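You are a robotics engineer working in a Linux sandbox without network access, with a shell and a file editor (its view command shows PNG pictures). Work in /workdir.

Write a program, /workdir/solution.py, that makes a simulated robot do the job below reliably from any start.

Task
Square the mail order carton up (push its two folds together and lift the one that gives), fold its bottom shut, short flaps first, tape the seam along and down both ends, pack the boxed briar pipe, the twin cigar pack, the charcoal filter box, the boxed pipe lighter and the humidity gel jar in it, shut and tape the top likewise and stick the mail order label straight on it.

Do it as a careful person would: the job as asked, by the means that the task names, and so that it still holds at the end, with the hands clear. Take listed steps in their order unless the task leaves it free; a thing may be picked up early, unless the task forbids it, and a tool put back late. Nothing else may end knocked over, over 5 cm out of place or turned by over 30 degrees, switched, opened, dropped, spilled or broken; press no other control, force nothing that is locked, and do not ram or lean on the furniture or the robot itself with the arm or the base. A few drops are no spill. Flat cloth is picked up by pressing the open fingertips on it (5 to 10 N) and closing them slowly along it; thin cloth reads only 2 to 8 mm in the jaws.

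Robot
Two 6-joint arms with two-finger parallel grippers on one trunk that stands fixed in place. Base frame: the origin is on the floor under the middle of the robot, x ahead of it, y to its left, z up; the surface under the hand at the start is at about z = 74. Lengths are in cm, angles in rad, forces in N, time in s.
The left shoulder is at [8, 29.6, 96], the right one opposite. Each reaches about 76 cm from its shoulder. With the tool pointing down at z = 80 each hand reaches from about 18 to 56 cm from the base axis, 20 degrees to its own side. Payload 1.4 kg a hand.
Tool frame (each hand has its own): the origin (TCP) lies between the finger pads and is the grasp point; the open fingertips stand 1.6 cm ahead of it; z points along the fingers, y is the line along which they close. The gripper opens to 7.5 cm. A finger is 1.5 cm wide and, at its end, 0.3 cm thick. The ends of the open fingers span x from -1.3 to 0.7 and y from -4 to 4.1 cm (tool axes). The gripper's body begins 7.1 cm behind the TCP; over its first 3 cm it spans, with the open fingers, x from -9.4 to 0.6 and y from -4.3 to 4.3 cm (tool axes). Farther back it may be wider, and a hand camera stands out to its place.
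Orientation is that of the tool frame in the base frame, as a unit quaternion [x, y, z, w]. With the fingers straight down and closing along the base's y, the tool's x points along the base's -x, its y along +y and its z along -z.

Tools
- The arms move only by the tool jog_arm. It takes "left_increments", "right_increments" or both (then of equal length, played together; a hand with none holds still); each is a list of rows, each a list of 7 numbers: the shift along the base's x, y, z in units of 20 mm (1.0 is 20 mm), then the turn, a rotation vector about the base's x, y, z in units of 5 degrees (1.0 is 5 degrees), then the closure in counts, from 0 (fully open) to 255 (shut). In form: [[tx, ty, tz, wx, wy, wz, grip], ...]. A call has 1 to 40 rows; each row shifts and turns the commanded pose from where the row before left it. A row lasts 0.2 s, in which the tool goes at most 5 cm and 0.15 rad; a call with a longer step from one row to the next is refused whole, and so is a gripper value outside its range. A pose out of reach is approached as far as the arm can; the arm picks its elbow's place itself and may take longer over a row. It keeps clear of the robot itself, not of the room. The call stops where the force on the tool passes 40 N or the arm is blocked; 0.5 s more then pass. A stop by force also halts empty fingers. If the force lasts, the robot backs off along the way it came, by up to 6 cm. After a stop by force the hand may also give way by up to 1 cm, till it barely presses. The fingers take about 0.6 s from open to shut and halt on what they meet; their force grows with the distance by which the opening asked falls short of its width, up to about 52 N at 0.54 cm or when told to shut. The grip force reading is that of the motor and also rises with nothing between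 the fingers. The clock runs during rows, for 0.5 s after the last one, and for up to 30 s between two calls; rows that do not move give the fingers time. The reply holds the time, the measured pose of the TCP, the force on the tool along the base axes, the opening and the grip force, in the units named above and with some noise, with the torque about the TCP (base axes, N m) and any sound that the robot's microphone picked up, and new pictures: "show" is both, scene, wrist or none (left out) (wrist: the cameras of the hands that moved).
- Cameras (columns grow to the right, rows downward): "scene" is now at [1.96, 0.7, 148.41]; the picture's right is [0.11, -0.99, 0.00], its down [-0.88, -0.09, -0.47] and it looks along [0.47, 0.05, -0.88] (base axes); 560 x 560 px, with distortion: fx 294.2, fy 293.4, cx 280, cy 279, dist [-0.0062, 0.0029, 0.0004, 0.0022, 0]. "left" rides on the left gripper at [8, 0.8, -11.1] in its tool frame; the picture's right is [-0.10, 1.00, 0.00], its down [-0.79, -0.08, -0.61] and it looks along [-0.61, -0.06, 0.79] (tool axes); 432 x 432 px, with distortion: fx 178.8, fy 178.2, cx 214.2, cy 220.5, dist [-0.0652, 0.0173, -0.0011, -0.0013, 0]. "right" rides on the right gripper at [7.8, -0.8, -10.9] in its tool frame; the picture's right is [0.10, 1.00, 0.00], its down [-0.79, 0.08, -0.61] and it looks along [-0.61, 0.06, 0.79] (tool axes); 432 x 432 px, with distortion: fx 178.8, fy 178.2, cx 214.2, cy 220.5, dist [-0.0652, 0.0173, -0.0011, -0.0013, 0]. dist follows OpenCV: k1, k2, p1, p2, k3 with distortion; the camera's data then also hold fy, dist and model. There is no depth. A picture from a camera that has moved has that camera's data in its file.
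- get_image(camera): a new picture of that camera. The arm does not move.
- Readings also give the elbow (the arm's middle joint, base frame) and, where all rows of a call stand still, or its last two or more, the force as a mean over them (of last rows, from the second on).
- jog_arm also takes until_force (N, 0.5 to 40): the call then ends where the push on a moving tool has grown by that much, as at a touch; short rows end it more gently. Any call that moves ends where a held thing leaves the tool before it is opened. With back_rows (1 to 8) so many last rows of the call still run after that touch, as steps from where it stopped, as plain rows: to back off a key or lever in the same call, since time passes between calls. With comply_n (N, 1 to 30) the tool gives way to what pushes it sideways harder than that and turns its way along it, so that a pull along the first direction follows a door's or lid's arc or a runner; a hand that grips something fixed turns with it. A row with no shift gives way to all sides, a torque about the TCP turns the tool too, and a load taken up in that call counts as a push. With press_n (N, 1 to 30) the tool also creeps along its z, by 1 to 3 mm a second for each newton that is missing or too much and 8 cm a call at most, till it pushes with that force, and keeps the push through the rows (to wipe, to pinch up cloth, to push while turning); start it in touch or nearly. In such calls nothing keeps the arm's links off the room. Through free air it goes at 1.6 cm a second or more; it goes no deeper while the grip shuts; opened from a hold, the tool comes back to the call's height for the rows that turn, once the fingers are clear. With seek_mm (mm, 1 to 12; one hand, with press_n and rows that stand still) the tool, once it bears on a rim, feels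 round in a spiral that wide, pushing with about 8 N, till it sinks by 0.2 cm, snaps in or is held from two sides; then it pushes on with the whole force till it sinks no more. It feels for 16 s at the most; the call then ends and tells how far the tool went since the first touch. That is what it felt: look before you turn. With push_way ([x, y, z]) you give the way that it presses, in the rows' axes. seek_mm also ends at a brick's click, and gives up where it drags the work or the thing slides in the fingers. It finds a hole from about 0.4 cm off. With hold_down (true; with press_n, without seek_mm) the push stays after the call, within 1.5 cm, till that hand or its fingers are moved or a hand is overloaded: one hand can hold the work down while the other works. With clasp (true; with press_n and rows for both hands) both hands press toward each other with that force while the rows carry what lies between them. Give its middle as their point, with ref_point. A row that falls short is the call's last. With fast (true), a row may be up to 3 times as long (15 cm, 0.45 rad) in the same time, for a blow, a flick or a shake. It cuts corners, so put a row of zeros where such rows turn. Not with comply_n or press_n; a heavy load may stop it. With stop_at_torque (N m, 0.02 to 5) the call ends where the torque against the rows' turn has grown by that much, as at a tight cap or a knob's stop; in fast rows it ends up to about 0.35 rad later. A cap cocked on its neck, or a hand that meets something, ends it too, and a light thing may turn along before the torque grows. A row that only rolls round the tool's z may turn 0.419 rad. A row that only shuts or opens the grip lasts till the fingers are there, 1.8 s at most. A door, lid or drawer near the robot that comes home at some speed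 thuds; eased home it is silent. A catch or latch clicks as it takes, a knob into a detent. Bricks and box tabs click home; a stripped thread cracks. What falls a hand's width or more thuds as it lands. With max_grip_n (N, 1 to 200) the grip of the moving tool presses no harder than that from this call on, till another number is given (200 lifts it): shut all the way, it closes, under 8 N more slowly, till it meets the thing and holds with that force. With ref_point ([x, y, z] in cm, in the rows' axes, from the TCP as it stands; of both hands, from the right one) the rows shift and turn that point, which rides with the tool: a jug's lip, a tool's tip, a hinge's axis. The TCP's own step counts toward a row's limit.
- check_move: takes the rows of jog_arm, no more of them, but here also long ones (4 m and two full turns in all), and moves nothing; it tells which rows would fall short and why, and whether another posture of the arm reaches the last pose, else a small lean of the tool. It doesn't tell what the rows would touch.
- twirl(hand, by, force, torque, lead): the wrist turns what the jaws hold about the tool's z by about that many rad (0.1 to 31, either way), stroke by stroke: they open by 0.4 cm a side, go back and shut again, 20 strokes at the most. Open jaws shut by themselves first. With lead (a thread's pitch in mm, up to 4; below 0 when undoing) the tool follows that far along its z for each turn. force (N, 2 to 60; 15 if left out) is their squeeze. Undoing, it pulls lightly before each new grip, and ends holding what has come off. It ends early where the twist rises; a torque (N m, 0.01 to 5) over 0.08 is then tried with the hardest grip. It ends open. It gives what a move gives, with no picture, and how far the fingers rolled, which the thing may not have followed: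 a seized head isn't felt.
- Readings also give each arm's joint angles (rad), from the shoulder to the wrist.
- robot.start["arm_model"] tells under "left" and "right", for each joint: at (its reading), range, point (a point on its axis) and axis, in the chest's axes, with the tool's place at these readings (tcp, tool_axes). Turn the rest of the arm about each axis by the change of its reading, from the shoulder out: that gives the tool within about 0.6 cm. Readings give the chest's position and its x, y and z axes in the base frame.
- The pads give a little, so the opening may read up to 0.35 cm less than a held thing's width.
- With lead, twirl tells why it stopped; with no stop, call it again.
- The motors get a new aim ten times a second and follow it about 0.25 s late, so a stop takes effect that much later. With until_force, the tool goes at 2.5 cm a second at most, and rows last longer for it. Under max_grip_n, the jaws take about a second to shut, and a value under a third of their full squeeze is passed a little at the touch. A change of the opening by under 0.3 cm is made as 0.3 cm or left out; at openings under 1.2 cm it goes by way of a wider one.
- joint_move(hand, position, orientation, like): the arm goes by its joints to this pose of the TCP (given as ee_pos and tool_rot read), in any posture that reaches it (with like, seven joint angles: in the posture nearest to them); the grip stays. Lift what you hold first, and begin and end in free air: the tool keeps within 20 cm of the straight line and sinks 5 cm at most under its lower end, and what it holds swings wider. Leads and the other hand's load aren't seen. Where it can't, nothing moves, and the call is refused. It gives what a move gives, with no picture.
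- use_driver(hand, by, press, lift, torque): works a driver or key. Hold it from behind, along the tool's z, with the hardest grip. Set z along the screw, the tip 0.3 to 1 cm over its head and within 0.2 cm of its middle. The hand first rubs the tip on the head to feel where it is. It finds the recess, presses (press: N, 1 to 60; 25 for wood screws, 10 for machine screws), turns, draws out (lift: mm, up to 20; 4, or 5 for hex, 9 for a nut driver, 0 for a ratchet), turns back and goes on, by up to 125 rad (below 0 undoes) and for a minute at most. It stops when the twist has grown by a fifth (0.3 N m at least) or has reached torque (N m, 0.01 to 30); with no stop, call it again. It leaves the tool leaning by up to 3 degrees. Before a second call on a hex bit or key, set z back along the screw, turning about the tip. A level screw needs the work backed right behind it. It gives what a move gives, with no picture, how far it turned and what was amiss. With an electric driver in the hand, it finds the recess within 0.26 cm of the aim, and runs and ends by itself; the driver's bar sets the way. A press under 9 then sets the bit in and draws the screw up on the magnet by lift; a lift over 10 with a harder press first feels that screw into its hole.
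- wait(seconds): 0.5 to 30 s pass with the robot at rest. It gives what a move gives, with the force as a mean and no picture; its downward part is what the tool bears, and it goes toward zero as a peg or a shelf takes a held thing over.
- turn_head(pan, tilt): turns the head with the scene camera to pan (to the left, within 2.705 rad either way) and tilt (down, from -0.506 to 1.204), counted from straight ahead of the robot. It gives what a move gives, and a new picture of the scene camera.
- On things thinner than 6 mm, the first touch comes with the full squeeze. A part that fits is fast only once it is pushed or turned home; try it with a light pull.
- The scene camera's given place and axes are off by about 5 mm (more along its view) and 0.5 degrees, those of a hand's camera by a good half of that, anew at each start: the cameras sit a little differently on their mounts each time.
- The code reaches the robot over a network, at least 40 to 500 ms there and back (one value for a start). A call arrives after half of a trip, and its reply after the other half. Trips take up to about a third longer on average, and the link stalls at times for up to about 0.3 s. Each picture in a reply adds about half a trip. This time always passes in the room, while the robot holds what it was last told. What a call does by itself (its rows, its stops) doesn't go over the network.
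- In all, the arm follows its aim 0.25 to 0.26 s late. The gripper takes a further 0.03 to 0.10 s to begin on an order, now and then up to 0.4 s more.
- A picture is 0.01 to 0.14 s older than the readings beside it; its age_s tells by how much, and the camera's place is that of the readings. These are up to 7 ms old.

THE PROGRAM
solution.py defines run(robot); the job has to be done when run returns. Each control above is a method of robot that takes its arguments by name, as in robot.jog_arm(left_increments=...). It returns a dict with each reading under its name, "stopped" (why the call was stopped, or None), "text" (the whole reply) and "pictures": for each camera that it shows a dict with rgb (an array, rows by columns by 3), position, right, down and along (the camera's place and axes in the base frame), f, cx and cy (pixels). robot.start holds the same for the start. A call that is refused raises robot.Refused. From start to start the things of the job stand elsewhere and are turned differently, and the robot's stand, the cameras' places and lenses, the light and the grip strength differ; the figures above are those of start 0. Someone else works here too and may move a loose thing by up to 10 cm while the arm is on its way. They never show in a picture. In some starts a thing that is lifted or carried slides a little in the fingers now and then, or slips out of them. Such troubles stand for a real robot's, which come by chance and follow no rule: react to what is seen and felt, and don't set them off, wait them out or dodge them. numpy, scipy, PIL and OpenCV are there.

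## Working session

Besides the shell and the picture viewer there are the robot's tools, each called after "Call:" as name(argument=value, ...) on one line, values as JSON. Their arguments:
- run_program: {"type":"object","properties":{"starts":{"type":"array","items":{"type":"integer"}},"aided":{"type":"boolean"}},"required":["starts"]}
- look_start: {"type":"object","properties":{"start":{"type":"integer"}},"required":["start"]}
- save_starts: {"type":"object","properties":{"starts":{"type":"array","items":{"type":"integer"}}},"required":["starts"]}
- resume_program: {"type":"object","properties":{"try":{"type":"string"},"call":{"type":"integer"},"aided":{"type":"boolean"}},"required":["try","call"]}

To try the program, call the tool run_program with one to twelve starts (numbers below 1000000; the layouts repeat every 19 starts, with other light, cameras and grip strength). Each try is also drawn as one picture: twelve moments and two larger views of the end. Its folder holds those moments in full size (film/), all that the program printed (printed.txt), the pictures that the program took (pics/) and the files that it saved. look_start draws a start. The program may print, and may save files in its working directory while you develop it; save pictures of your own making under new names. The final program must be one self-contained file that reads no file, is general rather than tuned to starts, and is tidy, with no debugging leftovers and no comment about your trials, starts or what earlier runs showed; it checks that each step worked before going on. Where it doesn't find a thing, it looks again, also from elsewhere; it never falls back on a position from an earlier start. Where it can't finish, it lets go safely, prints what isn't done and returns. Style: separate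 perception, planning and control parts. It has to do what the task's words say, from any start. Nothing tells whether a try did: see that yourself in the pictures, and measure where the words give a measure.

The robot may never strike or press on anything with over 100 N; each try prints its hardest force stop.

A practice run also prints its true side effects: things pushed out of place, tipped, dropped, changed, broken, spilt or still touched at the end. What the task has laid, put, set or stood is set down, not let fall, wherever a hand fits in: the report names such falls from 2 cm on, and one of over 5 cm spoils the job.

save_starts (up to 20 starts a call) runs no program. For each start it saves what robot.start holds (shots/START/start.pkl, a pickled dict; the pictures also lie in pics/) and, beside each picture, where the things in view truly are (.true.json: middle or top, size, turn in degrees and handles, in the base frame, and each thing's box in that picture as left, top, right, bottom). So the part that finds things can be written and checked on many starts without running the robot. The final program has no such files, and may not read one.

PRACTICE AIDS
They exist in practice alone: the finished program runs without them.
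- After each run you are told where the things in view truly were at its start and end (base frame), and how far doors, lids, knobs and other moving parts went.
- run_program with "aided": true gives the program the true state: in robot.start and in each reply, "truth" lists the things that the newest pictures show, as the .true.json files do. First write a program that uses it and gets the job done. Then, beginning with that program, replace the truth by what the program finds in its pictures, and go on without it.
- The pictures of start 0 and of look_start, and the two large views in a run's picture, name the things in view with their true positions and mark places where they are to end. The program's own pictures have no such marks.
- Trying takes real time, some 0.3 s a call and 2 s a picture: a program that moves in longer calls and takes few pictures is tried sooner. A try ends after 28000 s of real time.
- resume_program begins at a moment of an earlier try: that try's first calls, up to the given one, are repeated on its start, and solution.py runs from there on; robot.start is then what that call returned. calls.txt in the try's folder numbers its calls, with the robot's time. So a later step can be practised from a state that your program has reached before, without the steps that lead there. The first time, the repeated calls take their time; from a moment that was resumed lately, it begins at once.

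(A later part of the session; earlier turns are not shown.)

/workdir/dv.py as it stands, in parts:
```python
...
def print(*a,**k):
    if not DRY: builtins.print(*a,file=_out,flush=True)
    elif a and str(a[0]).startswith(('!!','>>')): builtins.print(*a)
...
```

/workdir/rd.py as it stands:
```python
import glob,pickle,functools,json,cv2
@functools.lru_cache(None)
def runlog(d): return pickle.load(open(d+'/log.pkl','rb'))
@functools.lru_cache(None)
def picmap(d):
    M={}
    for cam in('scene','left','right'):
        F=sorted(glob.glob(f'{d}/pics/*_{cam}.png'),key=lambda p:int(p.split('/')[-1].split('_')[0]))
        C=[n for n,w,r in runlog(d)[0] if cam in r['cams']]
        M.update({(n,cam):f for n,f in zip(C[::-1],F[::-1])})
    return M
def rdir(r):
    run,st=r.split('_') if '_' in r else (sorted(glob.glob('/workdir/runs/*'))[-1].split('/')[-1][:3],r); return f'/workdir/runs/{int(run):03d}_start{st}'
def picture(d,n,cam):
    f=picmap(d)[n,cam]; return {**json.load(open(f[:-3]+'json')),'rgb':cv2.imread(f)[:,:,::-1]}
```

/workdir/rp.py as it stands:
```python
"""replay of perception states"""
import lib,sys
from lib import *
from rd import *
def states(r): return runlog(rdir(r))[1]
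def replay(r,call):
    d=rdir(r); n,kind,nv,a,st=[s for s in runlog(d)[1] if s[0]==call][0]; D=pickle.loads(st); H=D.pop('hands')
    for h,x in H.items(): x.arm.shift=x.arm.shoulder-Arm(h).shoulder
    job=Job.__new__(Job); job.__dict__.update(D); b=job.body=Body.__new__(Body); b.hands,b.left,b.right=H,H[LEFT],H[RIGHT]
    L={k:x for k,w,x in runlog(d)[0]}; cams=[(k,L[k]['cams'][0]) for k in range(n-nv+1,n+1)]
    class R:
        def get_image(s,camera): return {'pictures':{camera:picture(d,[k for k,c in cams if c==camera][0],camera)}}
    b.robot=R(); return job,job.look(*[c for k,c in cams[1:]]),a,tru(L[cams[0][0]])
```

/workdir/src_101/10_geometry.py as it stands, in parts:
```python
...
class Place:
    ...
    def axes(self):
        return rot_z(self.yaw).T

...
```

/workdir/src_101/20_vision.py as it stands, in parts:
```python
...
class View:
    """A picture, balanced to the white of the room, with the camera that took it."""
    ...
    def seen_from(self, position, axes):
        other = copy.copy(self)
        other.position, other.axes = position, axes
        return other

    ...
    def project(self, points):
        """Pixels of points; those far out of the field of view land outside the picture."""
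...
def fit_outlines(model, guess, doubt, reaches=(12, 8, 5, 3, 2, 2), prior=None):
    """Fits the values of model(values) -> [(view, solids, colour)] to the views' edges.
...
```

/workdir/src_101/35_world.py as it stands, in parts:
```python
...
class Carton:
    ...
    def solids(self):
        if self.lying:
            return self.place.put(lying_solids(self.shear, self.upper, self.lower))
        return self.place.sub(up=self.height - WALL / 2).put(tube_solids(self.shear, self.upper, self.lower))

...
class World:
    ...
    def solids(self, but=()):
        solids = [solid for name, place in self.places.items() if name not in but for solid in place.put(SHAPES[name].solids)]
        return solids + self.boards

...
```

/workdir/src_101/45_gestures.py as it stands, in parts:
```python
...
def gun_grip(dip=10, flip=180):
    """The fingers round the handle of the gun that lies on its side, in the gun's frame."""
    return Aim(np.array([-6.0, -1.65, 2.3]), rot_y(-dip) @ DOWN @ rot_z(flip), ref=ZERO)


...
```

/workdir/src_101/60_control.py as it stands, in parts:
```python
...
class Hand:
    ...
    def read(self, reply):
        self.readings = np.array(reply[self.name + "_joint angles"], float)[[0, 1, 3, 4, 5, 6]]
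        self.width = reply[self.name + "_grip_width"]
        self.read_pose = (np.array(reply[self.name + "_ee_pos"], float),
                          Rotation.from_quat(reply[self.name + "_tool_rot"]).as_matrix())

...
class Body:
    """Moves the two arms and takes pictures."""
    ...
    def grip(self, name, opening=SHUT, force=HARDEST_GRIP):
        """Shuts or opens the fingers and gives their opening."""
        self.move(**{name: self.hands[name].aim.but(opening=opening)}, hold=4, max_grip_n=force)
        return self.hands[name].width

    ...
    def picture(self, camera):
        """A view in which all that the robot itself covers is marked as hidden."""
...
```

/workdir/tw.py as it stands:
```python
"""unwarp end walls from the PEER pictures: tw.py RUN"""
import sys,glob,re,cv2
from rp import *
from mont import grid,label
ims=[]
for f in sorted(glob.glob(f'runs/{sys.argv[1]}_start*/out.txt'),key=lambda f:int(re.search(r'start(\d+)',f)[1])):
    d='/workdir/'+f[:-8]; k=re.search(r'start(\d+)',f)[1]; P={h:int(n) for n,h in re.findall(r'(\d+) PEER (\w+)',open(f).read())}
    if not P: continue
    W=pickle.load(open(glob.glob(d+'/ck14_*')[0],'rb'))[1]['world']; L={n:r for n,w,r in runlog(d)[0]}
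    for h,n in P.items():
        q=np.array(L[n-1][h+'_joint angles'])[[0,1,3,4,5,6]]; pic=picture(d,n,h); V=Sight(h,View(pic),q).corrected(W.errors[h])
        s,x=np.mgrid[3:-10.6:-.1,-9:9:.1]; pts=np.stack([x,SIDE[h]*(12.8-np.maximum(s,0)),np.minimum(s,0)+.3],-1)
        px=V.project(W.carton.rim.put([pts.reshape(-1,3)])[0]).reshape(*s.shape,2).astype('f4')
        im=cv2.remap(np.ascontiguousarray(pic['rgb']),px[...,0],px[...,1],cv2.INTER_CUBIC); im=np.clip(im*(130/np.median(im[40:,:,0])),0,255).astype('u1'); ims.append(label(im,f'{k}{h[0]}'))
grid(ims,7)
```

Call:
run_program(starts=[252,253,254,255,256,257,258,259,260,261,262,263], aided=true)

```text
start 252: the program ran to its end; ended at 1125 s after 518 calls; force stops 0; side effects: none; picture: runs/101_start252/film.png
truly, at the start (base frame, cm): mail order carton middle [45.3, -7.8, 74.2], turned -57.0 degrees; boxed briar pipe middle [66.0, 13.5, 75.9], turned 26.0 degrees; mail order carton inside top [41.6, -10.2, 82.8], turned -57.0 degrees; twin cigar pack middle [51.7, 20.7, 75.3], turned -76.0 degrees; charcoal filter box middle [44.1, 13.9, 75.7], turned -75.0 degrees; boxed pipe lighter middle [60.3, 28.6, 75.4], turned -11.0 degrees; humidity gel jar middle [33.8, 15.0, 75.9], turned 126.0 degrees; mail order label middle [74.2, -41.8, 81.5], turned -95.0 degrees; mail order carton front bottom flap middle [37.5, -12.9, 74.2], turned to 0.0 degrees (shut 90.0, open 0.0); mail order carton left bottom flap middle [35.6, -9.4, 74.9], turned to 0.0 degrees (shut 90.0, open 0.0); mail order carton left wall middle [43.1, -4.4, 74.9], turned to 2.0 degrees (shut 90.0, open 0.0); mail order carton back bottom flap middle [46.8, -27.1, 75.2], turned to 0.0 degrees (shut 90.0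, open 0.0); mail order carton back wall middle [54.7, -22.0, 75.2], turned to 178.0 degrees (shut 90.0, open 0.0); mail order carton left top flap middle [50.6, 0.5, 74.9], turned to 0.0 degrees (shut 90.0, open 0.0); mail order carton front top flap middle [53.2, -2.6, 74.2], turned to 0.0 degrees (shut 90.0, open 0.0); mail order carton back top flap middle [62.5, -16.8, 75.2], turned to 0.0 degrees (shut 90.0, open 0.0)
truly, at the end (base frame, cm): mail order carton middle [51.5, 0.6, 79.3], turned -30.0 degrees; mail order label middle [48.6, -3.7, 84.7], turned -122.0 degrees
truly, parts that move: mail order carton front bottom flap turns from 90 (shut) to 0 (open) degrees: 0 at the start, -6.6 to 90.3 on the way, 89.9 at the end; mail order carton left bottom flap turns from 90 (shut) to 0 (open) degrees: 0 at the start, 0 to 132 on the way, 89.7 at the end; mail order carton left wall turns from 90 (shut) to 0 (open) degrees: 2 at the start, 2 to 111 on the way, 89.2 at the end; mail order carton back bottom flap turns from 90 (shut) to 0 (open) degrees: 0 at the start, -8.5 to 89.9 on the way, 89.9 at the end; mail order carton back wall turns from 90 (shut) to 0 (open) degrees: 178 at the start, 69 to 178 on the way, 90.8 at the end; mail order carton left top flap turns from 90 (shut) to 0 (open) degrees: 0 at the start, -1.5 to 115.9 on the way, 89.9 at the end; mail order carton front top flap turns from 90 (shut) to 0 (open) degrees: 0 at the start, -4.6 to 88.8 on the way, 88.8 at the end; mail order carton back top flap turns from 90 (shut) to 0 (open) degrees: 0 at the start, -2.4 to 90.3 on the way, 90.1 at the end

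start 253: the program ran to its end; ended at 1218 s after 558 calls; force stops 0; side effects: none; picture: runs/101_start253/film.png
truly, at the start (base frame, cm): mail order carton middle [47.5, -6.1, 74.2], turned -66.0 degrees; boxed briar pipe middle [71.6, 19.8, 75.9], turned 85.0 degrees; mail order carton inside top [43.4, -7.9, 82.8], turned -66.0 degrees; twin cigar pack middle [68.7, -0.6, 75.3], turned 82.0 degrees; charcoal filter box middle [52.1, 18.3, 75.7], turned -137.0 degrees; boxed pipe lighter middle [41.7, 35.7, 75.4], turned 104.0 degrees; humidity gel jar middle [51.3, 30.2, 75.9], turned -9.0 degrees; mail order label middle [66.1, -38.1, 81.5], turned -120.0 degrees; mail order carton right bottom flap middle [47.6, -28.9, 74.5], turned to -0.0 degrees (shut 90.0, open 0.0); mail order carton back bottom flap middle [45.7, -25.4, 75.2], turned to 0.0 degrees (shut 90.0, open 0.0); red tape gun middle [54.0, -56.3, 76.9], turned -16.0 degrees
truly, at the end (base frame, cm): mail order carton middle [50.9, 0.0, 79.2], turned -29.0 degrees; mail order label middle [47.8, -4.5, 84.6], turned -120.0 degrees
truly, parts that move: mail order carton right bottom flap turns from 90 (shut) to 0 (open) degrees: -0 at the start, -0 to 150.4 on the way, 89.7 at the end; mail order carton back bottom flap turns from 90 (shut) to 0 (open) degrees: 0 at the start, -6.2 to 90.2 on the way, 90 at the end; mail order carton back wall turns from 90 (shut) to 0 (open) degrees: 178 at the start, 69.8 to 178 on the way, 90.8 at the end; mail order carton front bottom flap turns from 90 (shut) to 0 (open) degrees: 0 at the start, 0 to 90.3 on the way, 90 at the end; mail order carton left bottom flap turns from 90 (shut) to 0 (open) degrees: 0 at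 the start, 0 to 137 on the way, 89.7 at the end; mail order carton back top flap turns from 90 (shut) to 0 (open) degrees: 0 at the start, -2.4 to 90.3 on the way, 90.1 at the end; mail order carton left wall turns from 90 (shut) to 0 (open) degrees: 2 at the start, 2 to 110.2 on the way, 89.2 at the end; mail order carton left top flap turns from 90 (shut) to 0 (open) degrees: 0 at the start, -1.5 to 113.5 on the way, 89.9 at the end

start 254: the program ran to its end; ended at 1211 s after 530 calls; force stops 0; side effects: none; picture: runs/101_start254/film.png
truly, at the start (base frame, cm): mail order carton middle [43.3, -2.9, 74.2], turned -72.0 degrees; boxed briar pipe middle [60.4, 32.0, 75.9], turned 88.0 degrees; mail order carton inside top [39.0, -4.2, 82.8], turned -72.0 degrees; twin cigar pack middle [49.2, 29.6, 75.3], turned -72.0 degrees; charcoal filter box middle [37.8, 15.9, 75.7], turned -33.0 degrees; boxed pipe lighter middle [60.4, 17.6, 75.4], turned 57.0 degrees; humidity gel jar middle [37.4, 25.6, 75.9], turned 74.0 degrees; mail order label middle [68.3, -33.8, 81.5], turned -103.0 degrees; mail order carton right bottom flap middle [41.0, -25.6, 74.5], turned to -0.0 degrees (shut 90.0, open 0.0); red tape gun middle [51.3, -52.1, 76.9], turned 12.0 degrees; mail order carton back bottom flap middle [39.5, -21.9, 75.2], turned to 0.0 degrees (shut 90.0, open 0.0); mail order carton back wall middle [48.4, -19.1, 75.2], turned to 178.0 degrees (shut 90.0, open 0.0)
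truly, at the end (base frame, cm): mail order carton middle [50.6, 0.3, 79.2], turned -29.0 degrees; mail order label middle [47.9, -4.1, 84.6], turned -119.0 degrees
truly, parts that move: mail order carton right bottom flap turns from 90 (shut) to 0 (open) degrees: -0 at the start, -0 to 150.4 on the way, 89.7 at the end; mail order carton back bottom flap turns from 90 (shut) to 0 (open) degrees: 0 at the start, -4.2 to 90.2 on the way, 90 at the end; mail order carton back wall turns from 90 (shut) to 0 (open) degrees: 178 at the start, 68.9 to 178 on the way, 91.2 at the end; mail order carton back top flap turns from 90 (shut) to 0 (open) degrees: 0 at the start, -1.3 to 90.3 on the way, 90.2 at the end; mail order carton front bottom flap turns from 90 (shut) to 0 (open) degrees: 0 at the start, 0 to 90.3 on the way, 90 at the end; mail order carton left top flap turns from 90 (shut) to 0 (open) degrees: 0 at the start, -1.1 to 120.4 on the way, 90 at the end; mail order carton left wall turns from 90 (shut) to 0 (open) degrees: 2 at the start, 2 to 111.1 on the way, 88.8 at the end; mail order carton left bottom flap turns from 90 (shut) to 0 (open) degrees: 0 at the start, 0 to 138.7 on the way, 89.7 at the end

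start 255: the program ran to its end; ended at 1266 s after 585 calls; force stops 0; side effects: none; picture: runs/101_start255/film.png
truly, at the start (base frame, cm): boxed briar pipe middle [67.5, 20.6, 75.9], turned 70.0 degrees; mail order carton inside top [37.9, 0.8, 82.8], turned -102.0 degrees; twin cigar pack middle [57.3, 33.3, 75.3], turned -64.0 degrees; charcoal filter box middle [67.0, -2.5, 75.7], turned -136.0 degrees; boxed pipe lighter middle [43.1, 29.0, 75.4], turned -3.0 degrees; humidity gel jar middle [42.1, 19.1, 75.9], turned 162.0 degrees; mail order label middle [60.5, -36.8, 81.5], turned -101.0 degrees; mail order carton back bottom flap middle [29.5, -14.8, 75.2], turned to 0.0 degrees (shut 90.0, open 0.0); mail order carton back wall middle [38.7, -16.8, 75.2], turned to 178.0 degrees (shut 90.0, open 0.0); mail order carton front bottom flap middle [33.1, 1.8, 74.2], turned to 0.0 degrees (shut 90.0, open 0.0); mail order carton left bottom flap middle [34.3, 5.6, 74.9], turned to 0.0 degrees (shut 90.0, open 0.0); mail order carton left wall middle [43.1, 3.8, 74.9], turned to 2.0 degrees (shut 90.0, open 0.0); mail order carton back top flap middle [47.9, -18.7, 75.2], turned to 0.0 degrees (shut 90.0, open 0.0); mail order carton front top flap middle [51.5, -2.1, 74.2], turned to 0.0 degrees (shut 90.0, open 0.0); mail order carton left top flap middle [51.9, 1.9, 74.9], turned to 0.0 degrees (shut 90.0, open 0.0)
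truly, at the end (base frame, cm): mail order carton middle [51.5, -1.6, 79.2], turned -29.0 degrees; mail order label middle [48.6, -5.9, 84.5], turned -120.0 degrees
truly, parts that move: mail order carton back bottom flap turns from 90 (shut) to 0 (open) degrees: 0 at the start, -7 to 90.2 on the way, 90 at the end; mail order carton back wall turns from 90 (shut) to 0 (open) degrees: 178 at the start, 68.5 to 178 on the way, 90.6 at the end; mail order carton front bottom flap turns from 90 (shut) to 0 (open) degrees: 0 at the start, -0.3 to 90.3 on the way, 90 at the end; mail order carton left bottom flap turns from 90 (shut) to 0 (open) degrees: 0 at the start, 0 to 131 on the way, 89.7 at the end; mail order carton left wall turns from 90 (shut) to 0 (open) degrees: 2 at the start, 2 to 111.5 on the way, 89.4 at the end; mail order carton back top flap turns from 90 (shut) to 0 (open) degrees: 0 at the start, -0.8 to 90.3 on the way, 90.2 at the end; mail order carton front top flap turns from 90 (shut) to 0 (open) degrees: 0 at the start, -2.9 to 90.3 on the way, 90.3 at the end; mail order carton left top flap turns from 90 (shut) to 0 (open) degrees: 0 at the start, -1.4 to 117.6 on the way, 90 at the end

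start 256: the program ran to its end; ended at 1015 s after 464 calls; force stops 0; side effects: none; picture: runs/101_start256/film.png
truly, at the start (base frame, cm): mail order carton middle [37.0, 3.4, 74.2], turned -98.0 degrees; boxed briar pipe middle [58.5, 10.2, 75.9], turned -84.0 degrees; mail order carton inside top [32.6, 4.0, 82.8], turned -98.0 degrees; twin cigar pack middle [38.0, 39.1, 75.3], turned -84.0 degrees; charcoal filter box middle [46.7, 32.5, 75.7], turned 101.0 degrees; boxed pipe lighter middle [58.4, 27.5, 75.4], turned 21.0 degrees; humidity gel jar middle [27.9, 29.9, 75.9], turned -30.0 degrees; mail order label middle [48.9, -35.1, 81.5], turned -98.0 degrees; red tape gun middle [32.0, -47.0, 76.9], turned 2.0 degrees; mail order carton left bottom flap middle [28.7, 8.6, 74.9], turned to 0.0 degrees (shut 90.0, open 0.0); label feeder middle [51.5, -35.4, 77.7], turned -98.0 degrees; mail order carton left wall middle [37.6, 7.4, 74.9], turned to 2.0 degrees (shut 90.0, open 0.0); mail order carton front bottom flap middle [27.7, 4.7, 74.2], turned to 0.0 degrees (shut 90.0, open 0.0); mail order carton right wall middle [34.2, -17.4, 74.5], turned to 2.0 degrees (shut 90.0, open 0.0); mail order carton right bottom flap middle [25.2, -16.2, 74.5], turned to -0.0 degrees (shut 90.0, open 0.0); mail order carton left top flap middle [46.5, 6.1, 74.9], turned to 0.0 degrees (shut 90.0, open 0.0)
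truly, at the end (base frame, cm): mail order carton middle [50.4, -4.9, 79.2], turned -44.0 degrees; mail order label middle [46.4, -8.1, 84.6], turned -134.0 degrees; red tape gun middle [31.9, -46.9, 76.9], turned 16.0 degrees
truly, parts that move: mail order carton left bottom flap turns from 90 (shut) to 0 (open) degrees: 0 at the start, 0 to 138.9 on the way, 89.7 at the end; mail order carton left wall turns from 90 (shut) to 0 (open) degrees: 2 at the start, 2 to 109.9 on the way, 88.4 at the end; mail order carton front bottom flap turns from 90 (shut) to 0 (open) degrees: 0 at the start, 0 to 90.3 on the way, 90 at the end; mail order carton right wall turns from 90 (shut) to 0 (open) degrees: 2 at the start, 2 to 109.9 on the way, 88.4 at the end; mail order carton right bottom flap turns from 90 (shut) to 0 (open) degrees: -0 at the start, -0 to 149.6 on the way, 89.7 at the end; mail order carton left top flap turns from 90 (shut) to 0 (open) degrees: 0 at the start, -1.5 to 122.2 on the way, 89.9 at the end; mail order carton back top flap turns from 90 (shut) to 0 (open) degrees: 0 at the start, -0.4 to 90.3 on the way, 90.2 at the end; mail order carton back wall turns from 90 (shut) to 0 (open) degrees: 178 at the start, 70.1 to 178 on the way, 91.6 at the end

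start 257: the program ran to its end; ended at 1521 s after 617 calls; force stops 0; side effects: none; picture: runs/101_start257/film.png
truly, at the start (base frame, cm): boxed briar pipe middle [62.9, -18.9, 75.9], turned -102.0 degrees; mail order carton inside top [36.2, -4.3, 82.8], turned -95.0 degrees; twin cigar pack middle [66.2, 7.6, 75.3], turned 164.0 degrees; charcoal filter box middle [57.0, 22.9, 75.7], turned 102.0 degrees; boxed pipe lighter middle [67.3, -3.5, 75.4], turned -131.0 degrees; mail order label middle [63.2, -53.0, 81.5], turned -111.0 degrees; mail order carton left bottom flap middle [32.1, 0.1, 74.9], turned to 0.0 degrees (shut 90.0, open 0.0); mail order carton left wall middle [41.0, -0.7, 74.9], turned to 2.0 degrees (shut 90.0, open 0.0); mail order carton front bottom flap middle [31.3, -3.9, 74.2], turned to 0.0 degrees (shut 90.0, open 0.0); mail order carton back bottom flap middle [29.8, -20.8, 75.2], turned to 0.0 degrees (shut 90.0, open 0.0); mail order carton back wall middle [39.2, -21.6, 75.2], turned to 178.0 degrees (shut 90.0, open 0.0); mail order carton left top flap middle [50.0, -1.5, 74.9], turned to 0.0 degrees (shut 90.0, open 0.0); mail order carton front top flap middle [50.0, -5.5, 74.2], turned to 0.0 degrees (shut 90.0, open 0.0); mail order carton back top flap middle [48.5, -22.4, 75.2], turned to 0.0 degrees (shut 90.0, open 0.0)
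truly, at the end (base frame, cm): mail order carton middle [51.4, -2.3, 79.3], turned -29.0 degrees; mail order label middle [48.1, -6.2, 84.6], turned -120.0 degrees; red tape gun middle [40.4, -55.1, 76.9], turned -2.0 degrees
truly, parts that move: mail order carton left bottom flap turns from 90 (shut) to 0 (open) degrees: 0 at the start, 0 to 137 on the way, 89.7 at the end; mail order carton left wall turns from 90 (shut) to 0 (open) degrees: 2 at the start, 2 to 109.9 on the way, 88.7 at the end; mail order carton front bottom flap turns from 90 (shut) to 0 (open) degrees: 0 at the start, -0.2 to 90.3 on the way, 89.9 at the end; mail order carton back bottom flap turns from 90 (shut) to 0 (open) degrees: 0 at the start, -3.2 to 89.9 on the way, 89.9 at the end; mail order carton back wall turns from 90 (shut) to 0 (open) degrees: 178 at the start, 70.1 to 178 on the way, 91.3 at the end; mail order carton left top flap turns from 90 (shut) to 0 (open) degrees: 0 at the start, -1.3 to 117.2 on the way, 89.8 at the end; mail order carton front top flap turns from 90 (shut) to 0 (open) degrees: 0 at the start, -2.7 to 90 on the way, 90 at the end; mail order carton back top flap turns from 90 (shut) to 0 (open) degrees: 0 at the start, -2.6 to 90.3 on the way, 90.1 at the end

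start 258: the program ran to its end; ended at 1169 s after 499 calls; force stops 0; side effects: none; picture: runs/101_start258/film.png
truly, at the start (base frame, cm): mail order carton middle [31.1, 4.1, 74.2], turned -59.0 degrees; boxed briar pipe middle [51.5, 30.1, 75.9], turned 31.0 degrees; mail order carton inside top [27.3, 1.8, 82.8], turned -59.0 degrees; twin cigar pack middle [46.7, 47.7, 75.3], turned 126.0 degrees; charcoal filter box middle [54.7, 14.5, 75.7], turned -146.0 degrees; boxed pipe lighter middle [25.2, 37.6, 75.4], turned 78.0 degrees; humidity gel jar middle [27.8, 26.1, 75.9], turned -18.0 degrees; mail order label middle [60.1, -30.4, 81.5], turned -112.0 degrees; mail order carton left bottom flap middle [21.3, 3.0, 74.9], turned to 0.0 degrees (shut 90.0, open 0.0); mail order carton front bottom flap middle [23.0, -0.7, 74.2], turned to 0.0 degrees (shut 90.0, open 0.0); mail order carton left wall middle [29.1, 7.6, 74.9], turned to 2.0 degrees (shut 90.0, open 0.0); mail order carton back bottom flap middle [31.7, -15.3, 75.2], turned to 0.0 degrees (shut 90.0, open 0.0); mail order carton back wall middle [39.8, -10.5, 75.2], turned to 178.0 degrees (shut 90.0, open 0.0); mail order carton left top flap middle [36.8, 12.2, 74.9], turned to 0.0 degrees (shut 90.0, open 0.0); mail order carton front top flap middle [39.2, 8.9, 74.2], turned to 0.0 degrees (shut 90.0, open 0.0); mail order carton back top flap middle [47.8, -5.7, 75.2], turned to 0.0 degrees (shut 90.0, open 0.0)
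truly, at the end (base frame, cm): mail order carton middle [48.5, -0.1, 79.2], turned -33.0 degrees; mail order label middle [44.9, -4.4, 84.6], turned -123.0 degrees; red tape gun middle [39.5, -48.0, 76.9], turned -3.0 degrees
truly, parts that move: mail order carton left bottom flap turns from 90 (shut) to 0 (open) degrees: 0 at the start, 0 to 131.7 on the way, 89.7 at the end; mail order carton front bottom flap turns from 90 (shut) to 0 (open) degrees: 0 at the start, -0.9 to 90.3 on the way, 90 at the end; mail order carton left wall turns from 90 (shut) to 0 (open) degrees: 2 at the start, 2 to 110.9 on the way, 88.5 at the end; mail order carton back bottom flap turns from 90 (shut) to 0 (open) degrees: 0 at the start, -6.3 to 90.3 on the way, 90 at the end; mail order carton back wall turns from 90 (shut) to 0 (open) degrees: 178 at the start, 69.1 to 178 on the way, 91.5 at the end; mail order carton left top flap turns from 90 (shut) to 0 (open) degrees: 0 at the start, -1.4 to 117.3 on the way, 89.9 at the end; mail order carton front top flap turns from 90 (shut) to 0 (open) degrees: 0 at the start, -2.6 to 89.9 on the way, 89.9 at the end; mail order carton back top flap turns from 90 (shut) to 0 (open) degrees: 0 at the start, -1.2 to 90.3 on the way, 90.2 at the end

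start 259: the program ran to its end; ended at 1205 s after 482 calls; force stops 0; side effects: none; picture: runs/101_start259/film.png
truly, at the start (base frame, cm): mail order carton middle [34.0, -8.7, 74.2], turned -100.0 degrees; boxed briar pipe middle [57.9, 16.9, 75.9], turned 105.0 degrees; mail order carton inside top [29.6, -8.0, 82.8], turned -100.0 degrees; twin cigar pack middle [44.7, 14.8, 75.3], turned -104.0 degrees; charcoal filter box middle [33.4, 10.9, 75.7], turned 151.0 degrees; boxed pipe lighter middle [59.3, 3.3, 75.4], turned -159.0 degrees; humidity gel jar middle [29.4, 21.6, 75.9], turned -65.0 degrees; mail order label middle [44.4, -47.6, 81.5], turned -100.0 degrees; mail order carton left wall middle [34.7, -4.8, 74.9], turned to 2.0 degrees (shut 90.0, open 0.0); mail order carton front bottom flap middle [24.7, -7.1, 74.2], turned to 0.0 degrees (shut 90.0, open 0.0); mail order carton back wall middle [31.0, -25.5, 75.2], turned to 178.0 degrees (shut 90.0, open 0.0); mail order carton left bottom flap middle [25.8, -3.2, 74.9], turned to 0.0 degrees (shut 90.0, open 0.0); mail order carton back bottom flap middle [21.8, -23.9, 75.2], turned to 0.0 degrees (shut 90.0, open 0.0); mail order carton front top flap middle [43.2, -10.4, 74.2], turned to 0.0 degrees (shut 90.0, open 0.0); mail order carton left top flap middle [43.5, -6.3, 74.9], turned to 0.0 degrees (shut 90.0, open 0.0); mail order carton back top flap middle [40.3, -27.1, 75.2], turned to 0.0 degrees (shut 90.0, open 0.0)
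truly, at the end (base frame, cm): mail order carton middle [44.5, -11.6, 79.2], turned -50.0 degrees; mail order label middle [39.8, -14.0, 84.6], turned -140.0 degrees; red tape gun middle [27.3, -59.2, 76.9], turned 4.0 degrees; label feeder middle [47.0, -48.1, 77.7], turned -100.0 degrees; mail order carton back top flap middle [34.7, -20.2, 84.3], turned to 90.2 degrees (shut 90.0, open 0.0); mail order carton back wall middle [31.4, -23.0, 79.2], turned to 91.6 degrees (shut 90.0, open 0.0)
truly, parts that move: mail order carton left wall turns from 90 (shut) to 0 (open) degrees: 2 at the start, 2 to 110 on the way, 88.4 at the end; mail order carton front bottom flap turns from 90 (shut) to 0 (open) degrees: 0 at the start, 0 to 90.3 on the way, 90 at the end; mail order carton back wall turns from 90 (shut) to 0 (open) degrees: 178 at the start, 70 to 178 on the way, 91.6 at the end; mail order carton left bottom flap turns from 90 (shut) to 0 (open) degrees: 0 at the start, 0 to 133.1 on the way, 89.7 at the end; mail order carton back bottom flap turns from 90 (shut) to 0 (open) degrees: 0 at the start, -5.1 to 90 on the way, 90 at the end; mail order carton front top flap turns from 90 (shut) to 0 (open) degrees: 0 at the start, -2.6 to 90.3 on the way, 90.2 at the end; mail order carton left top flap turns from 90 (shut) to 0 (open) degrees: 0 at the start, -1.4 to 121.3 on the way, 89.9 at the end; mail order carton back top flap turns from 90 (shut) to 0 (open) degrees: 0 at the start, -0.6 to 90.3 on the way, 90.2 at the end

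start 260: the program ran to its end; ended at 1057 s after 464 calls; force stops 0; side effects: none; picture: runs/101_start260/film.png
truly, at the start (base frame, cm): boxed briar pipe middle [51.7, 35.2, 75.9], turned -85.0 degrees; mail order carton inside top [38.3, 5.0, 82.8], turned -101.0 degrees; twin cigar pack middle [43.8, 31.0, 75.3], turned -93.0 degrees; charcoal filter box middle [35.2, 28.3, 75.7], turned -115.0 degrees; boxed pipe lighter middle [30.2, 41.8, 75.4], turned 45.0 degrees; humidity gel jar middle [25.6, 32.8, 75.9], turned -81.0 degrees; mail order label middle [68.4, -28.1, 81.5], turned -104.0 degrees; mail order carton back bottom flap middle [30.1, -10.7, 75.2], turned to 0.0 degrees (shut 90.0, open 0.0); mail order carton back wall middle [39.3, -12.5, 75.2], turned to 178.0 degrees (shut 90.0, open 0.0); mail order carton front bottom flap middle [33.4, 6.0, 74.2], turned to 0.0 degrees (shut 90.0, open 0.0); mail order carton left bottom flap middle [34.6, 9.8, 74.9], turned to 0.0 degrees (shut 90.0, open 0.0); mail order carton left wall middle [43.4, 8.0, 74.9], turned to 2.0 degrees (shut 90.0, open 0.0); mail order carton back top flap middle [48.4, -14.4, 75.2], turned to 0.0 degrees (shut 90.0, open 0.0); mail order carton front top flap middle [51.8, 2.2, 74.2], turned to 0.0 degrees (shut 90.0, open 0.0); mail order carton left top flap middle [52.3, 6.2, 74.9], turned to 0.0 degrees (shut 90.0, open 0.0)
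truly, at the end (base frame, cm): mail order carton middle [47.4, -9.1, 79.2], turned -44.0 degrees; mail order label middle [43.9, -13.1, 84.5], turned -135.0 degrees; red tape gun middle [45.7, -44.4, 76.9], turned 36.0 degrees; mail order carton back top flap middle [38.7, -18.8, 84.3], turned to 90.2 degrees (shut 90.0, open 0.0); mail order carton back wall middle [35.7, -21.9, 79.2], turned to 91.5 degrees (shut 90.0, open 0.0)
truly, parts that move: mail order carton back bottom flap turns from 90 (shut) to 0 (open) degrees: 0 at the start, -6 to 90.3 on the way, 90 at the end; mail order carton back wall turns from 90 (shut) to 0 (open) degrees: 178 at the start, 69.7 to 178 on the way, 91.5 at the end; mail order carton front bottom flap turns from 90 (shut) to 0 (open) degrees: 0 at the start, 0 to 90.3 on the way, 90 at the end; mail order carton left bottom flap turns from 90 (shut) to 0 (open) degrees: 0 at the start, 0 to 131.7 on the way, 89.7 at the end; mail order carton left wall turns from 90 (shut) to 0 (open) degrees: 2 at the start, 2 to 110.3 on the way, 88.5 at the end; mail order carton back top flap turns from 90 (shut) to 0 (open) degrees: 0 at the start, -1 to 90.3 on the way, 90.2 at the end; mail order carton front top flap turns from 90 (shut) to 0 (open) degrees: 0 at the start, -3.1 to 90.3 on the way, 90.2 at the end; mail order carton left top flap turns from 90 (shut) to 0 (open) degrees: 0 at the start, -1.4 to 121.9 on the way, 90 at the end

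start 261: the program ran to its end; ended at 1135 s after 503 calls; force stops 0; side effects: none; picture: runs/101_start261/film.png
truly, at the start (base frame, cm): mail order carton middle [47.5, 1.9, 74.2], turned -93.0 degrees; boxed briar pipe middle [68.4, 19.7, 75.9], turned -28.0 degrees; mail order carton inside top [43.1, 2.2, 82.8], turned -93.0 degrees; twin cigar pack middle [59.0, 34.2, 75.3], turned 73.0 degrees; charcoal filter box middle [49.0, 43.2, 75.7], turned -147.0 degrees; boxed pipe lighter middle [45.7, 21.8, 75.4], turned -101.0 degrees; humidity gel jar middle [34.9, 23.8, 75.9], turned 72.0 degrees; mail order label middle [62.4, -35.5, 81.5], turned -93.0 degrees; mail order carton back bottom flap middle [37.2, -14.5, 75.2], turned to 0.0 degrees (shut 90.0, open 0.0); mail order carton front bottom flap middle [38.2, 2.5, 74.2], turned to 0.0 degrees (shut 90.0, open 0.0); mail order carton back wall middle [46.6, -15.0, 75.2], turned to 178.0 degrees (shut 90.0, open 0.0); mail order carton left bottom flap middle [38.8, 6.5, 74.9], turned to 0.0 degrees (shut 90.0, open 0.0); mail order carton left wall middle [47.8, 5.9, 74.9], turned to 2.0 degrees (shut 90.0, open 0.0); mail order carton back top flap middle [55.9, -15.6, 75.2], turned to 0.0 degrees (shut 90.0, open 0.0); mail order carton front top flap middle [56.9, 1.4, 74.2], turned to 0.0 degrees (shut 90.0, open 0.0); mail order carton left top flap middle [56.7, 5.4, 74.9], turned to 0.0 degrees (shut 90.0, open 0.0)
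truly, at the end (base frame, cm): mail order carton middle [50.6, 1.0, 79.2], turned -24.0 degrees; mail order label middle [48.3, -4.0, 84.6], turned -115.0 degrees; red tape gun middle [46.4, -48.4, 76.9], turned 7.0 degrees
truly, parts that move: mail order carton back bottom flap turns from 90 (shut) to 0 (open) degrees: 0 at the start, -5.4 to 90.3 on the way, 90 at the end; mail order carton front bottom flap turns from 90 (shut) to 0 (open) degrees: 0 at the start, -0.4 to 90.3 on the way, 90 at the end; mail order carton back wall turns from 90 (shut) to 0 (open) degrees: 178 at the start, 66.4 to 178 on the way, 91 at the end; mail order carton left bottom flap turns from 90 (shut) to 0 (open) degrees: 0 at the start, 0 to 137.7 on the way, 89.7 at the end; mail order carton left wall turns from 90 (shut) to 0 (open) degrees: 2 at the start, 2 to 113.6 on the way, 89 at the end; mail order carton back top flap turns from 90 (shut) to 0 (open) degrees: 0 at the start, -0.5 to 90.3 on the way, 90.2 at the end; mail order carton front top flap turns from 90 (shut) to 0 (open) degrees: 0 at the start, -3.8 to 90.2 on the way, 90.2 at the end; mail order carton left top flap turns from 90 (shut) to 0 (open) degrees: 0 at the start, -1.4 to 117.4 on the way, 89.9 at the end

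start 262: the program ran to its end; ended at 1365 s after 583 calls; force stops 0; side effects: none; picture: runs/101_start262/film.png
truly, at the start (base frame, cm): mail order carton middle [44.0, -17.1, 74.2], turned -97.0 degrees; boxed briar pipe middle [65.8, 3.0, 75.9], turned 126.0 degrees; mail order carton inside top [39.6, -16.6, 82.8], turned -97.0 degrees; twin cigar pack middle [42.6, 4.9, 75.3], turned 126.0 degrees; charcoal filter box middle [47.6, 18.2, 75.7], turned -102.0 degrees; boxed pipe lighter middle [51.9, 27.2, 75.4], turned 63.0 degrees; humidity gel jar middle [62.7, 22.4, 75.9], turned 127.0 degrees; mail order label middle [68.0, -50.2, 81.5], turned -114.0 degrees; mail order carton back bottom flap middle [32.6, -32.8, 75.2], turned to 0.0 degrees (shut 90.0, open 0.0); mail order carton front bottom flap middle [34.7, -16.0, 74.2], turned to 0.0 degrees (shut 90.0, open 0.0); mail order carton left bottom flap middle [35.5, -12.0, 74.9], turned to 0.0 degrees (shut 90.0, open 0.0); mail order carton back wall middle [41.9, -34.0, 75.2], turned to 178.0 degrees (shut 90.0, open 0.0); mail order carton left wall middle [44.5, -13.2, 74.9], turned to 2.0 degrees (shut 90.0, open 0.0); mail order carton back top flap middle [51.2, -35.2, 75.2], turned to 0.0 degrees (shut 90.0, open 0.0); mail order carton front top flap middle [53.3, -18.3, 74.2], turned to 0.0 degrees (shut 90.0, open 0.0); mail order carton left top flap middle [53.4, -14.3, 74.9], turned to 0.0 degrees (shut 90.0, open 0.0)
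truly, at the end (base frame, cm): mail order carton middle [52.1, 0.4, 79.2], turned -28.0 degrees; mail order label middle [49.2, -4.1, 84.5], turned -118.0 degrees
truly, parts that move: mail order carton back bottom flap turns from 90 (shut) to 0 (open) degrees: 0 at the start, -6.4 to 90.1 on the way, 90 at the end; mail order carton front bottom flap turns from 90 (shut) to 0 (open) degrees: 0 at the start, -0.2 to 90.3 on the way, 90 at the end; mail order carton left bottom flap turns from 90 (shut) to 0 (open) degrees: 0 at the start, -0.2 to 134.6 on the way, 89.7 at the end; mail order carton back wall turns from 90 (shut) to 0 (open) degrees: 178 at the start, 70.2 to 178 on the way, 90.9 at the end; mail order carton left wall turns from 90 (shut) to 0 (open) degrees: 2 at the start, 2 to 109.8 on the way, 89.1 at the end; mail order carton back top flap turns from 90 (shut) to 0 (open) degrees: 0 at the start, -2.4 to 90.3 on the way, 90.2 at the end; mail order carton front top flap turns from 90 (shut) to 0 (open) degrees: 0 at the start, -4 to 90.2 on the way, 90.2 at the end; mail order carton left top flap turns from 90 (shut) to 0 (open) degrees: 0 at the start, -1.3 to 112.2 on the way, 89.9 at the end

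start 263: the program ran to its end; ended at 1255 s after 556 calls; force stops 0; side effects: none; picture: runs/101_start263/film.png
truly, at the start (base frame, cm): boxed briar pipe middle [65.8, 5.6, 75.9], turned 116.0 degrees; mail order carton inside top [36.0, -12.1, 82.8], turned -102.0 degrees; twin cigar pack middle [48.3, 4.9, 75.3], turned 176.0 degrees; charcoal filter box middle [61.5, -6.4, 75.7], turned -61.0 degrees; boxed pipe lighter middle [54.2, 21.8, 75.4], turned 12.0 degrees; humidity gel jar middle [30.5, 13.1, 75.9], turned -5.0 degrees; mail order label middle [49.1, -52.4, 81.5], turned -102.0 degrees; mail order carton back bottom flap middle [27.5, -27.6, 75.2], turned to 0.0 degrees (shut 90.0, open 0.0); mail order carton front bottom flap middle [31.2, -11.0, 74.2], turned to 0.0 degrees (shut 90.0, open 0.0); mail order carton left bottom flap middle [32.4, -7.2, 74.9], turned to 0.0 degrees (shut 90.0, open 0.0); mail order carton back wall middle [36.7, -29.6, 75.2], turned to 178.0 degrees (shut 90.0, open 0.0); mail order carton left wall middle [41.2, -9.1, 74.9], turned to 2.0 degrees (shut 90.0, open 0.0); mail order carton back top flap middle [45.8, -31.7, 75.2], turned to 0.0 degrees (shut 90.0, open 0.0); mail order carton front top flap middle [49.5, -15.1, 74.2], turned to 0.0 degrees (shut 90.0, open 0.0); mail order carton left top flap middle [50.0, -11.1, 74.9], turned to 0.0 degrees (shut 90.0, open 0.0)
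truly, at the end (base frame, cm): mail order carton middle [50.7, -7.0, 79.2], turned -39.0 degrees; mail order label middle [47.2, -10.6, 84.6], turned -128.0 degrees; red tape gun middle [32.5, -63.6, 76.9], turned 1.0 degrees; label feeder middle [51.4, -52.8, 77.7], turned -103.0 degrees
truly, parts that move: mail order carton back bottom flap turns from 90 (shut) to 0 (open) degrees: 0 at the start, -6.4 to 90 on the way, 90 at the end; mail order carton front bottom flap turns from 90 (shut) to 0 (open) degrees: 0 at the start, 0 to 90.3 on the way, 90 at the end; mail order carton left bottom flap turns from 90 (shut) to 0 (open) degrees: 0 at the start, 0 to 131.1 on the way, 89.7 at the end; mail order carton back wall turns from 90 (shut) to 0 (open) degrees: 178 at the start, 69.8 to 178 on the way, 91.5 at the end; mail order carton left wall turns from 90 (shut) to 0 (open) degrees: 2 at the start, 2 to 110.2 on the way, 88.5 at the end; mail order carton back top flap turns from 90 (shut) to 0 (open) degrees: 0 at the start, -2.4 to 90.3 on the way, 90.2 at the end; mail order carton front top flap turns from 90 (shut) to 0 (open) degrees: 0 at the start, -3.7 to 90.3 on the way, 90.2 at the end; mail order carton left top flap turns from 90 (shut) to 0 (open) degrees: 0 at the start, -1.3 to 104.8 on the way, 89.9 at the end
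```

```bash
cd /workdir && export OMP_NUM_THREADS=1; grep "PRINT\|END" runs/101_start*/out.txt | sed 's/runs.101_start//;s/.out.txt//'; python3 tr.py 101; for d in runs/101_start*; do echo -n "${d: -3}: "; grep ROLL $d/out.txt | awk '{printf "%s ",$3}'; echo; done; python3 tw.py 101
```

```text
252:515 END ok
253:555 END ok
254:527 END ok
255:74 PRINT Trouble: the pipe box is not where it was seen.
255:582 END ok
256:458 END ok
257:89 PRINT Trouble: stopped in row 4 (left hand): the held thing left the tool; the commanded pose is now the measured one.
257:614 END ok
258:493 END ok
259:476 END ok
260:458 END ok
261:57 PRINT Trouble: the fingers have slid over the folds.
261:88 PRINT Trouble: the carton has not opened.
261:500 END ok
262:132 PRINT Trouble: a flap did not fold.
262:260 PRINT Trouble: the bottom is not taped from end to end.
262:365 PRINT Trouble: the pipe box is not where it was seen.
262:580 END ok
263:42 PRINT Trouble: stopped in row 4 (left hand): the held thing left the tool; the commanded pose is now the measured one.
263:233 PRINT Trouble: the tape does not stick.
263:550 END ok
101_252 |222 0.6/5 0.8/6r 0.8/6r 0.7/5rr -0.1/4rrr 0.8/4r 0.4/3r 0.2/1
      |446 0.7/8 0.6/8rSr 0.7/8r 0.9/9rr 0.6/9rrr 1.1/7r 0.8/7rSr 0.0/6
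101_253 |270 -0.0/0 -0.1/0r -0.2/0r -0.0/0rr -0.7/-0rrr -0.2/-1r -0.5/-2r -0.9/-2
      |489 -0.3/1 -0.4/0rSr -0.4/1r -0.0/1rr -0.1/-0rrr -0.0/-2rr 0.1/-2rSr -0.6/-3
101_254 |235 -0.0/0 0.1/0r -0.1/0r -0.1/0rr -0.5/0rrr 0.1/-1rr -0.6/-4r -0.6/-4
      |460 0.1/1 0.1/0rSr -1.8/-3 -0.1/1r 0.0/1rr -0.5/0rrr 0.4/0r -0.2/-1rSr -0.8/-2
101_255 |266 0.3/0 -0.2/-0r 0.2/1r 0.1/0rr -0.3/1rrr -0.1/-2r -0.2/-1r -0.8/-2
      |516 0.2/1 -0.1/-0rSr 0.1/0r 0.2/1rr -0.2/-0rrr 0.1/-2r -0.5/-3rSr -0.9/-3
101_256 |183 0.7/0 -0.6/-1r -0.3/-0r -0.3/-1rr -0.3/-0rrr 0.1/-1rr -0.2/-2r -0.8/-3
      |407 0.0/0 0.4/1rSr -0.2/0r 0.1/1rr -0.1/0rrr 0.4/-1r 0.0/-1rSr -0.3/-2
101_257 |295 0.1/3 0.1/3rr -0.1/3r -0.3/3rr -0.8/3rrr 0.1/2r -0.6/1r -1.0/-2
      |548 -0.1/1 0.1/1rSr -0.3/1r -0.3/1rr -0.4/1rrr -0.3/-1r -0.6/-1rSr -0.9/-2
101_258 |201 0.6/0 0.0/-0r -0.2/-1r -0.0/-1rr -0.4/-0rrr 0.2/-1r -0.1/-1r -0.5/-2
      |427 1.1/3 0.7/2rSr 0.5/2r 0.5/2rr -0.1/2rrr 0.4/1r 0.6/2rSr 0.2/2
101_259 |200 -0.3/1 -0.7/1rr -0.6/2r -0.3/2rr -0.4/1rrr 0.0/1r -0.6/-0r -1.6/-4
      |425 0.2/1 0.4/1rSr -0.4/-0r -0.4/-0rr -0.3/1rrr -0.4/-2r -0.0/-1rSr -0.5/-1
101_260 |177 0.3/-0 -0.5/-1r -0.1/-0r 0.1/-1rr -0.1/-1rrr 0.4/-2r 0.3/-2r -0.5/-3
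      |404 0.5/1 0.4/0rSr 0.2/0r 0.4/1rr 0.1/0rrr 0.3/-2r 0.3/-1rSr -0.5/-3
101_261 |207 0.6/1 0.5/1r 0.4/0r 0.4/0rr -0.1/0rrr 0.8/-1rr 0.4/-1r -0.1/-2
      |434 0.8/2 0.5/2rSr 0.3/1r 0.5/1r -0.1/0rrr 0.5/-1r 0.5/-0rSr -0.6/-2
101_262 |236 -0.3/1 -0.2/1r -0.6/-0r -0.3/1rr -1.4/0rr -0.6/-1S -0.9/-1r -1.2/-2
      |283 0.2/1 -0.4/1r -1.0/0r -0.4/1rr -0.8/0rrr -0.4/-1r -0.4/-1r -1.2/-3
      |529 0.0/1 -0.1/1rSr -0.5/0r -0.3/0rr -0.4/-0rrr -0.4/-3r -0.8/-3rSr -1.0/-3
101_263 |231 1.9/6 1.8/7
      |277 0.2/0 -0.1/1r -0.4/1r -0.2/0rr -0.4/0rrr -0.0/-1r -0.2/-1r -0.8/-2
      |499 0.1/1 0.3/1rSr -0.5/-0r -0.2/0rr -0.6/0rrr -0.4/-2r -0.7/-2rSr -0.9/-2
252: 0.14 -0.64 0.33 -0.97 
253: 1.29 1.28 1.27 1.16 
254: 0.18 0.08 0.27 0.14 
255: -0.17 -0.24 -0.37 -0.43 
256: 0.13 0.10 0.05 0.07 
257: 0.68 0.29 0.64 0.52 
258: -0.72 -0.74 -0.62 -1.07 
259: 0.34 0.18 nan 0.26 
260: 0.86 0.86 0.66 0.54 
261: -0.07 -0.09 -0.03 -0.18 
262: 0.71 0.58 0.67 0.58 0.66 0.67 
263: nan -0.31 nan 0.61 nan 0.72 
(408, 1260, 3)
```

View /workdir/v/a.png

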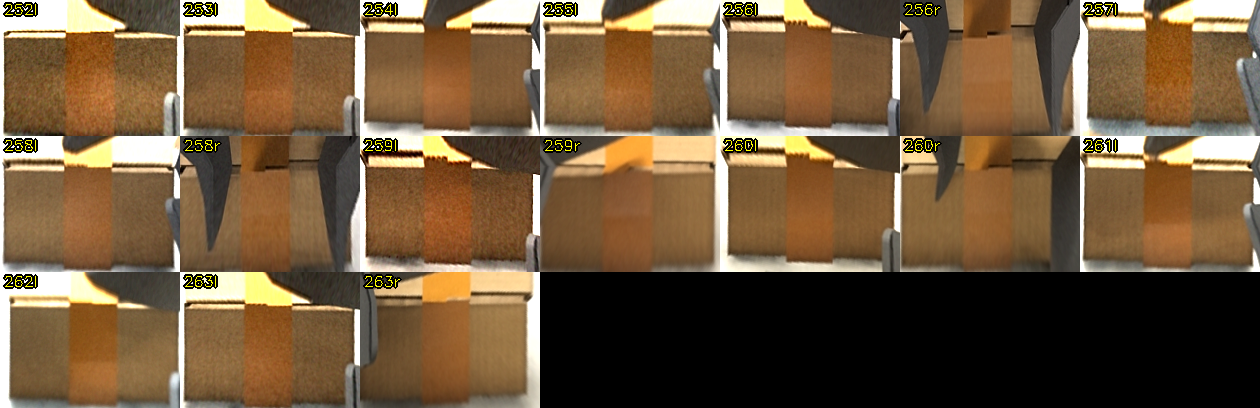

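```bash
cd /workdir && export OMP_NUM_THREADS=1; cat > troll.py <<'E'
from rp import *
import glob,re
ims=[]
for d in sorted(glob.glob('/workdir/runs/101_start*')):
    L,S=runlog(d); calls=[int(x) for x in re.findall(r'(\d+) +ROLL',open(d+'/out.txt').read())]; last={}; out=[]
    H=pickle.loads(S[-1][4])['hands']
    for h,x in H.items(): x.arm.shift=x.arm.shoulder-Arm(h).shoulder
    b=Body.__new__(Body); b.hands,b.left,b.right=H,H[LEFT],H[RIGHT]
    for n,w,x in L:
        if 'right_ee_pos' in x: last=x
        if n in calls:
            for h in H.values(): h.read(last)
            class R:
                def get_image(s,camera): return {'pictures':{camera:picture(d,n,camera)}}
            b.robot=R(); grip=gun_grip(); tcp,ax=b.right.read_pose; ch=grip.axes@ax.T; o=[]
            for view in (b.picture(RIGHT),View(picture(d,n,'right'))):
                view=view.seen_from(grip.tcp+ch@(view.position-tcp),ch@view.axes)
                f=fit_outlines(lambda s:[(view,[SHAPES[GUN].solids[0]+s],'gun')],ZERO,(1,1,1),(24,16,10,6,4,3,2)); o.append('%.2f/%.2f'%(f.values[2],f.support))
                if len(o)==1 and d[-3:] in sys.argv[1:] and len(out)<4:
                    im=np.uint8(np.clip(view.rgb*220*(1-.5*view.hidden[...,None]),0,255)).copy()
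                    for p in view.project(SHAPES[GUN].solids[0]+f.values): cv2.circle(im,tuple(np.int32(p).tolist()),1,(0,255,0),-1)
                    ims.append(cv2.resize(im,(324,324)))
            out.append(' '.join(o))
    print(d[-3:],' | '.join(out))
if ims: cv2.imwrite('v/a.png',np.vstack([np.hstack(ims[k:k+4]) for k in range(0,len(ims),4)])[...,::-1])
E
python3 troll.py 263 259 253
```

```text
252 0.14/0.93 0.14/0.93 | -0.64/0.71 -0.64/0.71 | 0.33/1.00 0.33/1.00 | -0.97/0.68 -0.97/0.68
253 1.29/0.73 1.29/0.73 | 1.28/0.82 1.28/0.82 | 1.27/0.77 1.27/0.77 | 1.16/0.82 1.16/0.82
254 0.18/0.88 0.18/0.88 | 0.08/0.76 0.08/0.76 | 0.27/0.92 0.27/0.92 | 0.14/0.76 0.14/0.76
255 -0.17/0.74 -0.17/0.74 | -0.24/0.81 -0.24/0.81 | -0.37/0.71 -0.37/0.71 | -0.43/0.86 -0.43/0.86
256 0.13/0.81 0.13/0.81 | 0.10/0.88 0.10/0.92 | 0.05/0.81 0.05/0.81 | 0.07/0.88 0.07/0.88
257 0.68/0.83 0.68/0.83 | 0.29/0.75 0.29/0.75 | 0.64/0.79 0.64/0.79 | 0.52/0.83 0.52/0.83
258 -0.72/0.86 -0.72/0.86 | -0.74/1.00 -0.74/1.00 | -0.62/0.93 -0.62/0.93 | -1.07/0.86 -1.07/0.86
259 0.34/0.50 0.34/0.50 | 0.18/0.92 0.17/0.92 | -0.65/0.20 -0.65/0.20 | 0.26/0.85 0.26/0.79
260 0.86/0.75 0.86/0.75 | 0.86/0.91 0.86/0.88 | 0.66/0.75 0.66/0.75 | 0.54/0.79 0.54/0.79
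261 -0.07/1.00 -0.07/1.00 | -0.09/0.85 -0.09/0.85 | -0.03/1.00 -0.03/1.00 | -0.18/0.92 -0.18/0.92
262 0.71/0.96 0.71/0.96 | 0.58/0.84 0.58/0.85 | 0.67/1.00 0.67/1.00 | 0.58/0.85 0.58/0.85 | 0.66/1.00 0.66/1.00 | 0.67/0.88 0.66/0.92
263 -0.79/0.33 -0.79/0.33 | -0.31/0.73 -0.31/0.73 | -0.79/0.38 -0.79/0.38 | 0.61/0.92 0.61/0.92 | -0.79/0.33 -0.79/0.33 | 0.72/0.92 0.72/0.92
```

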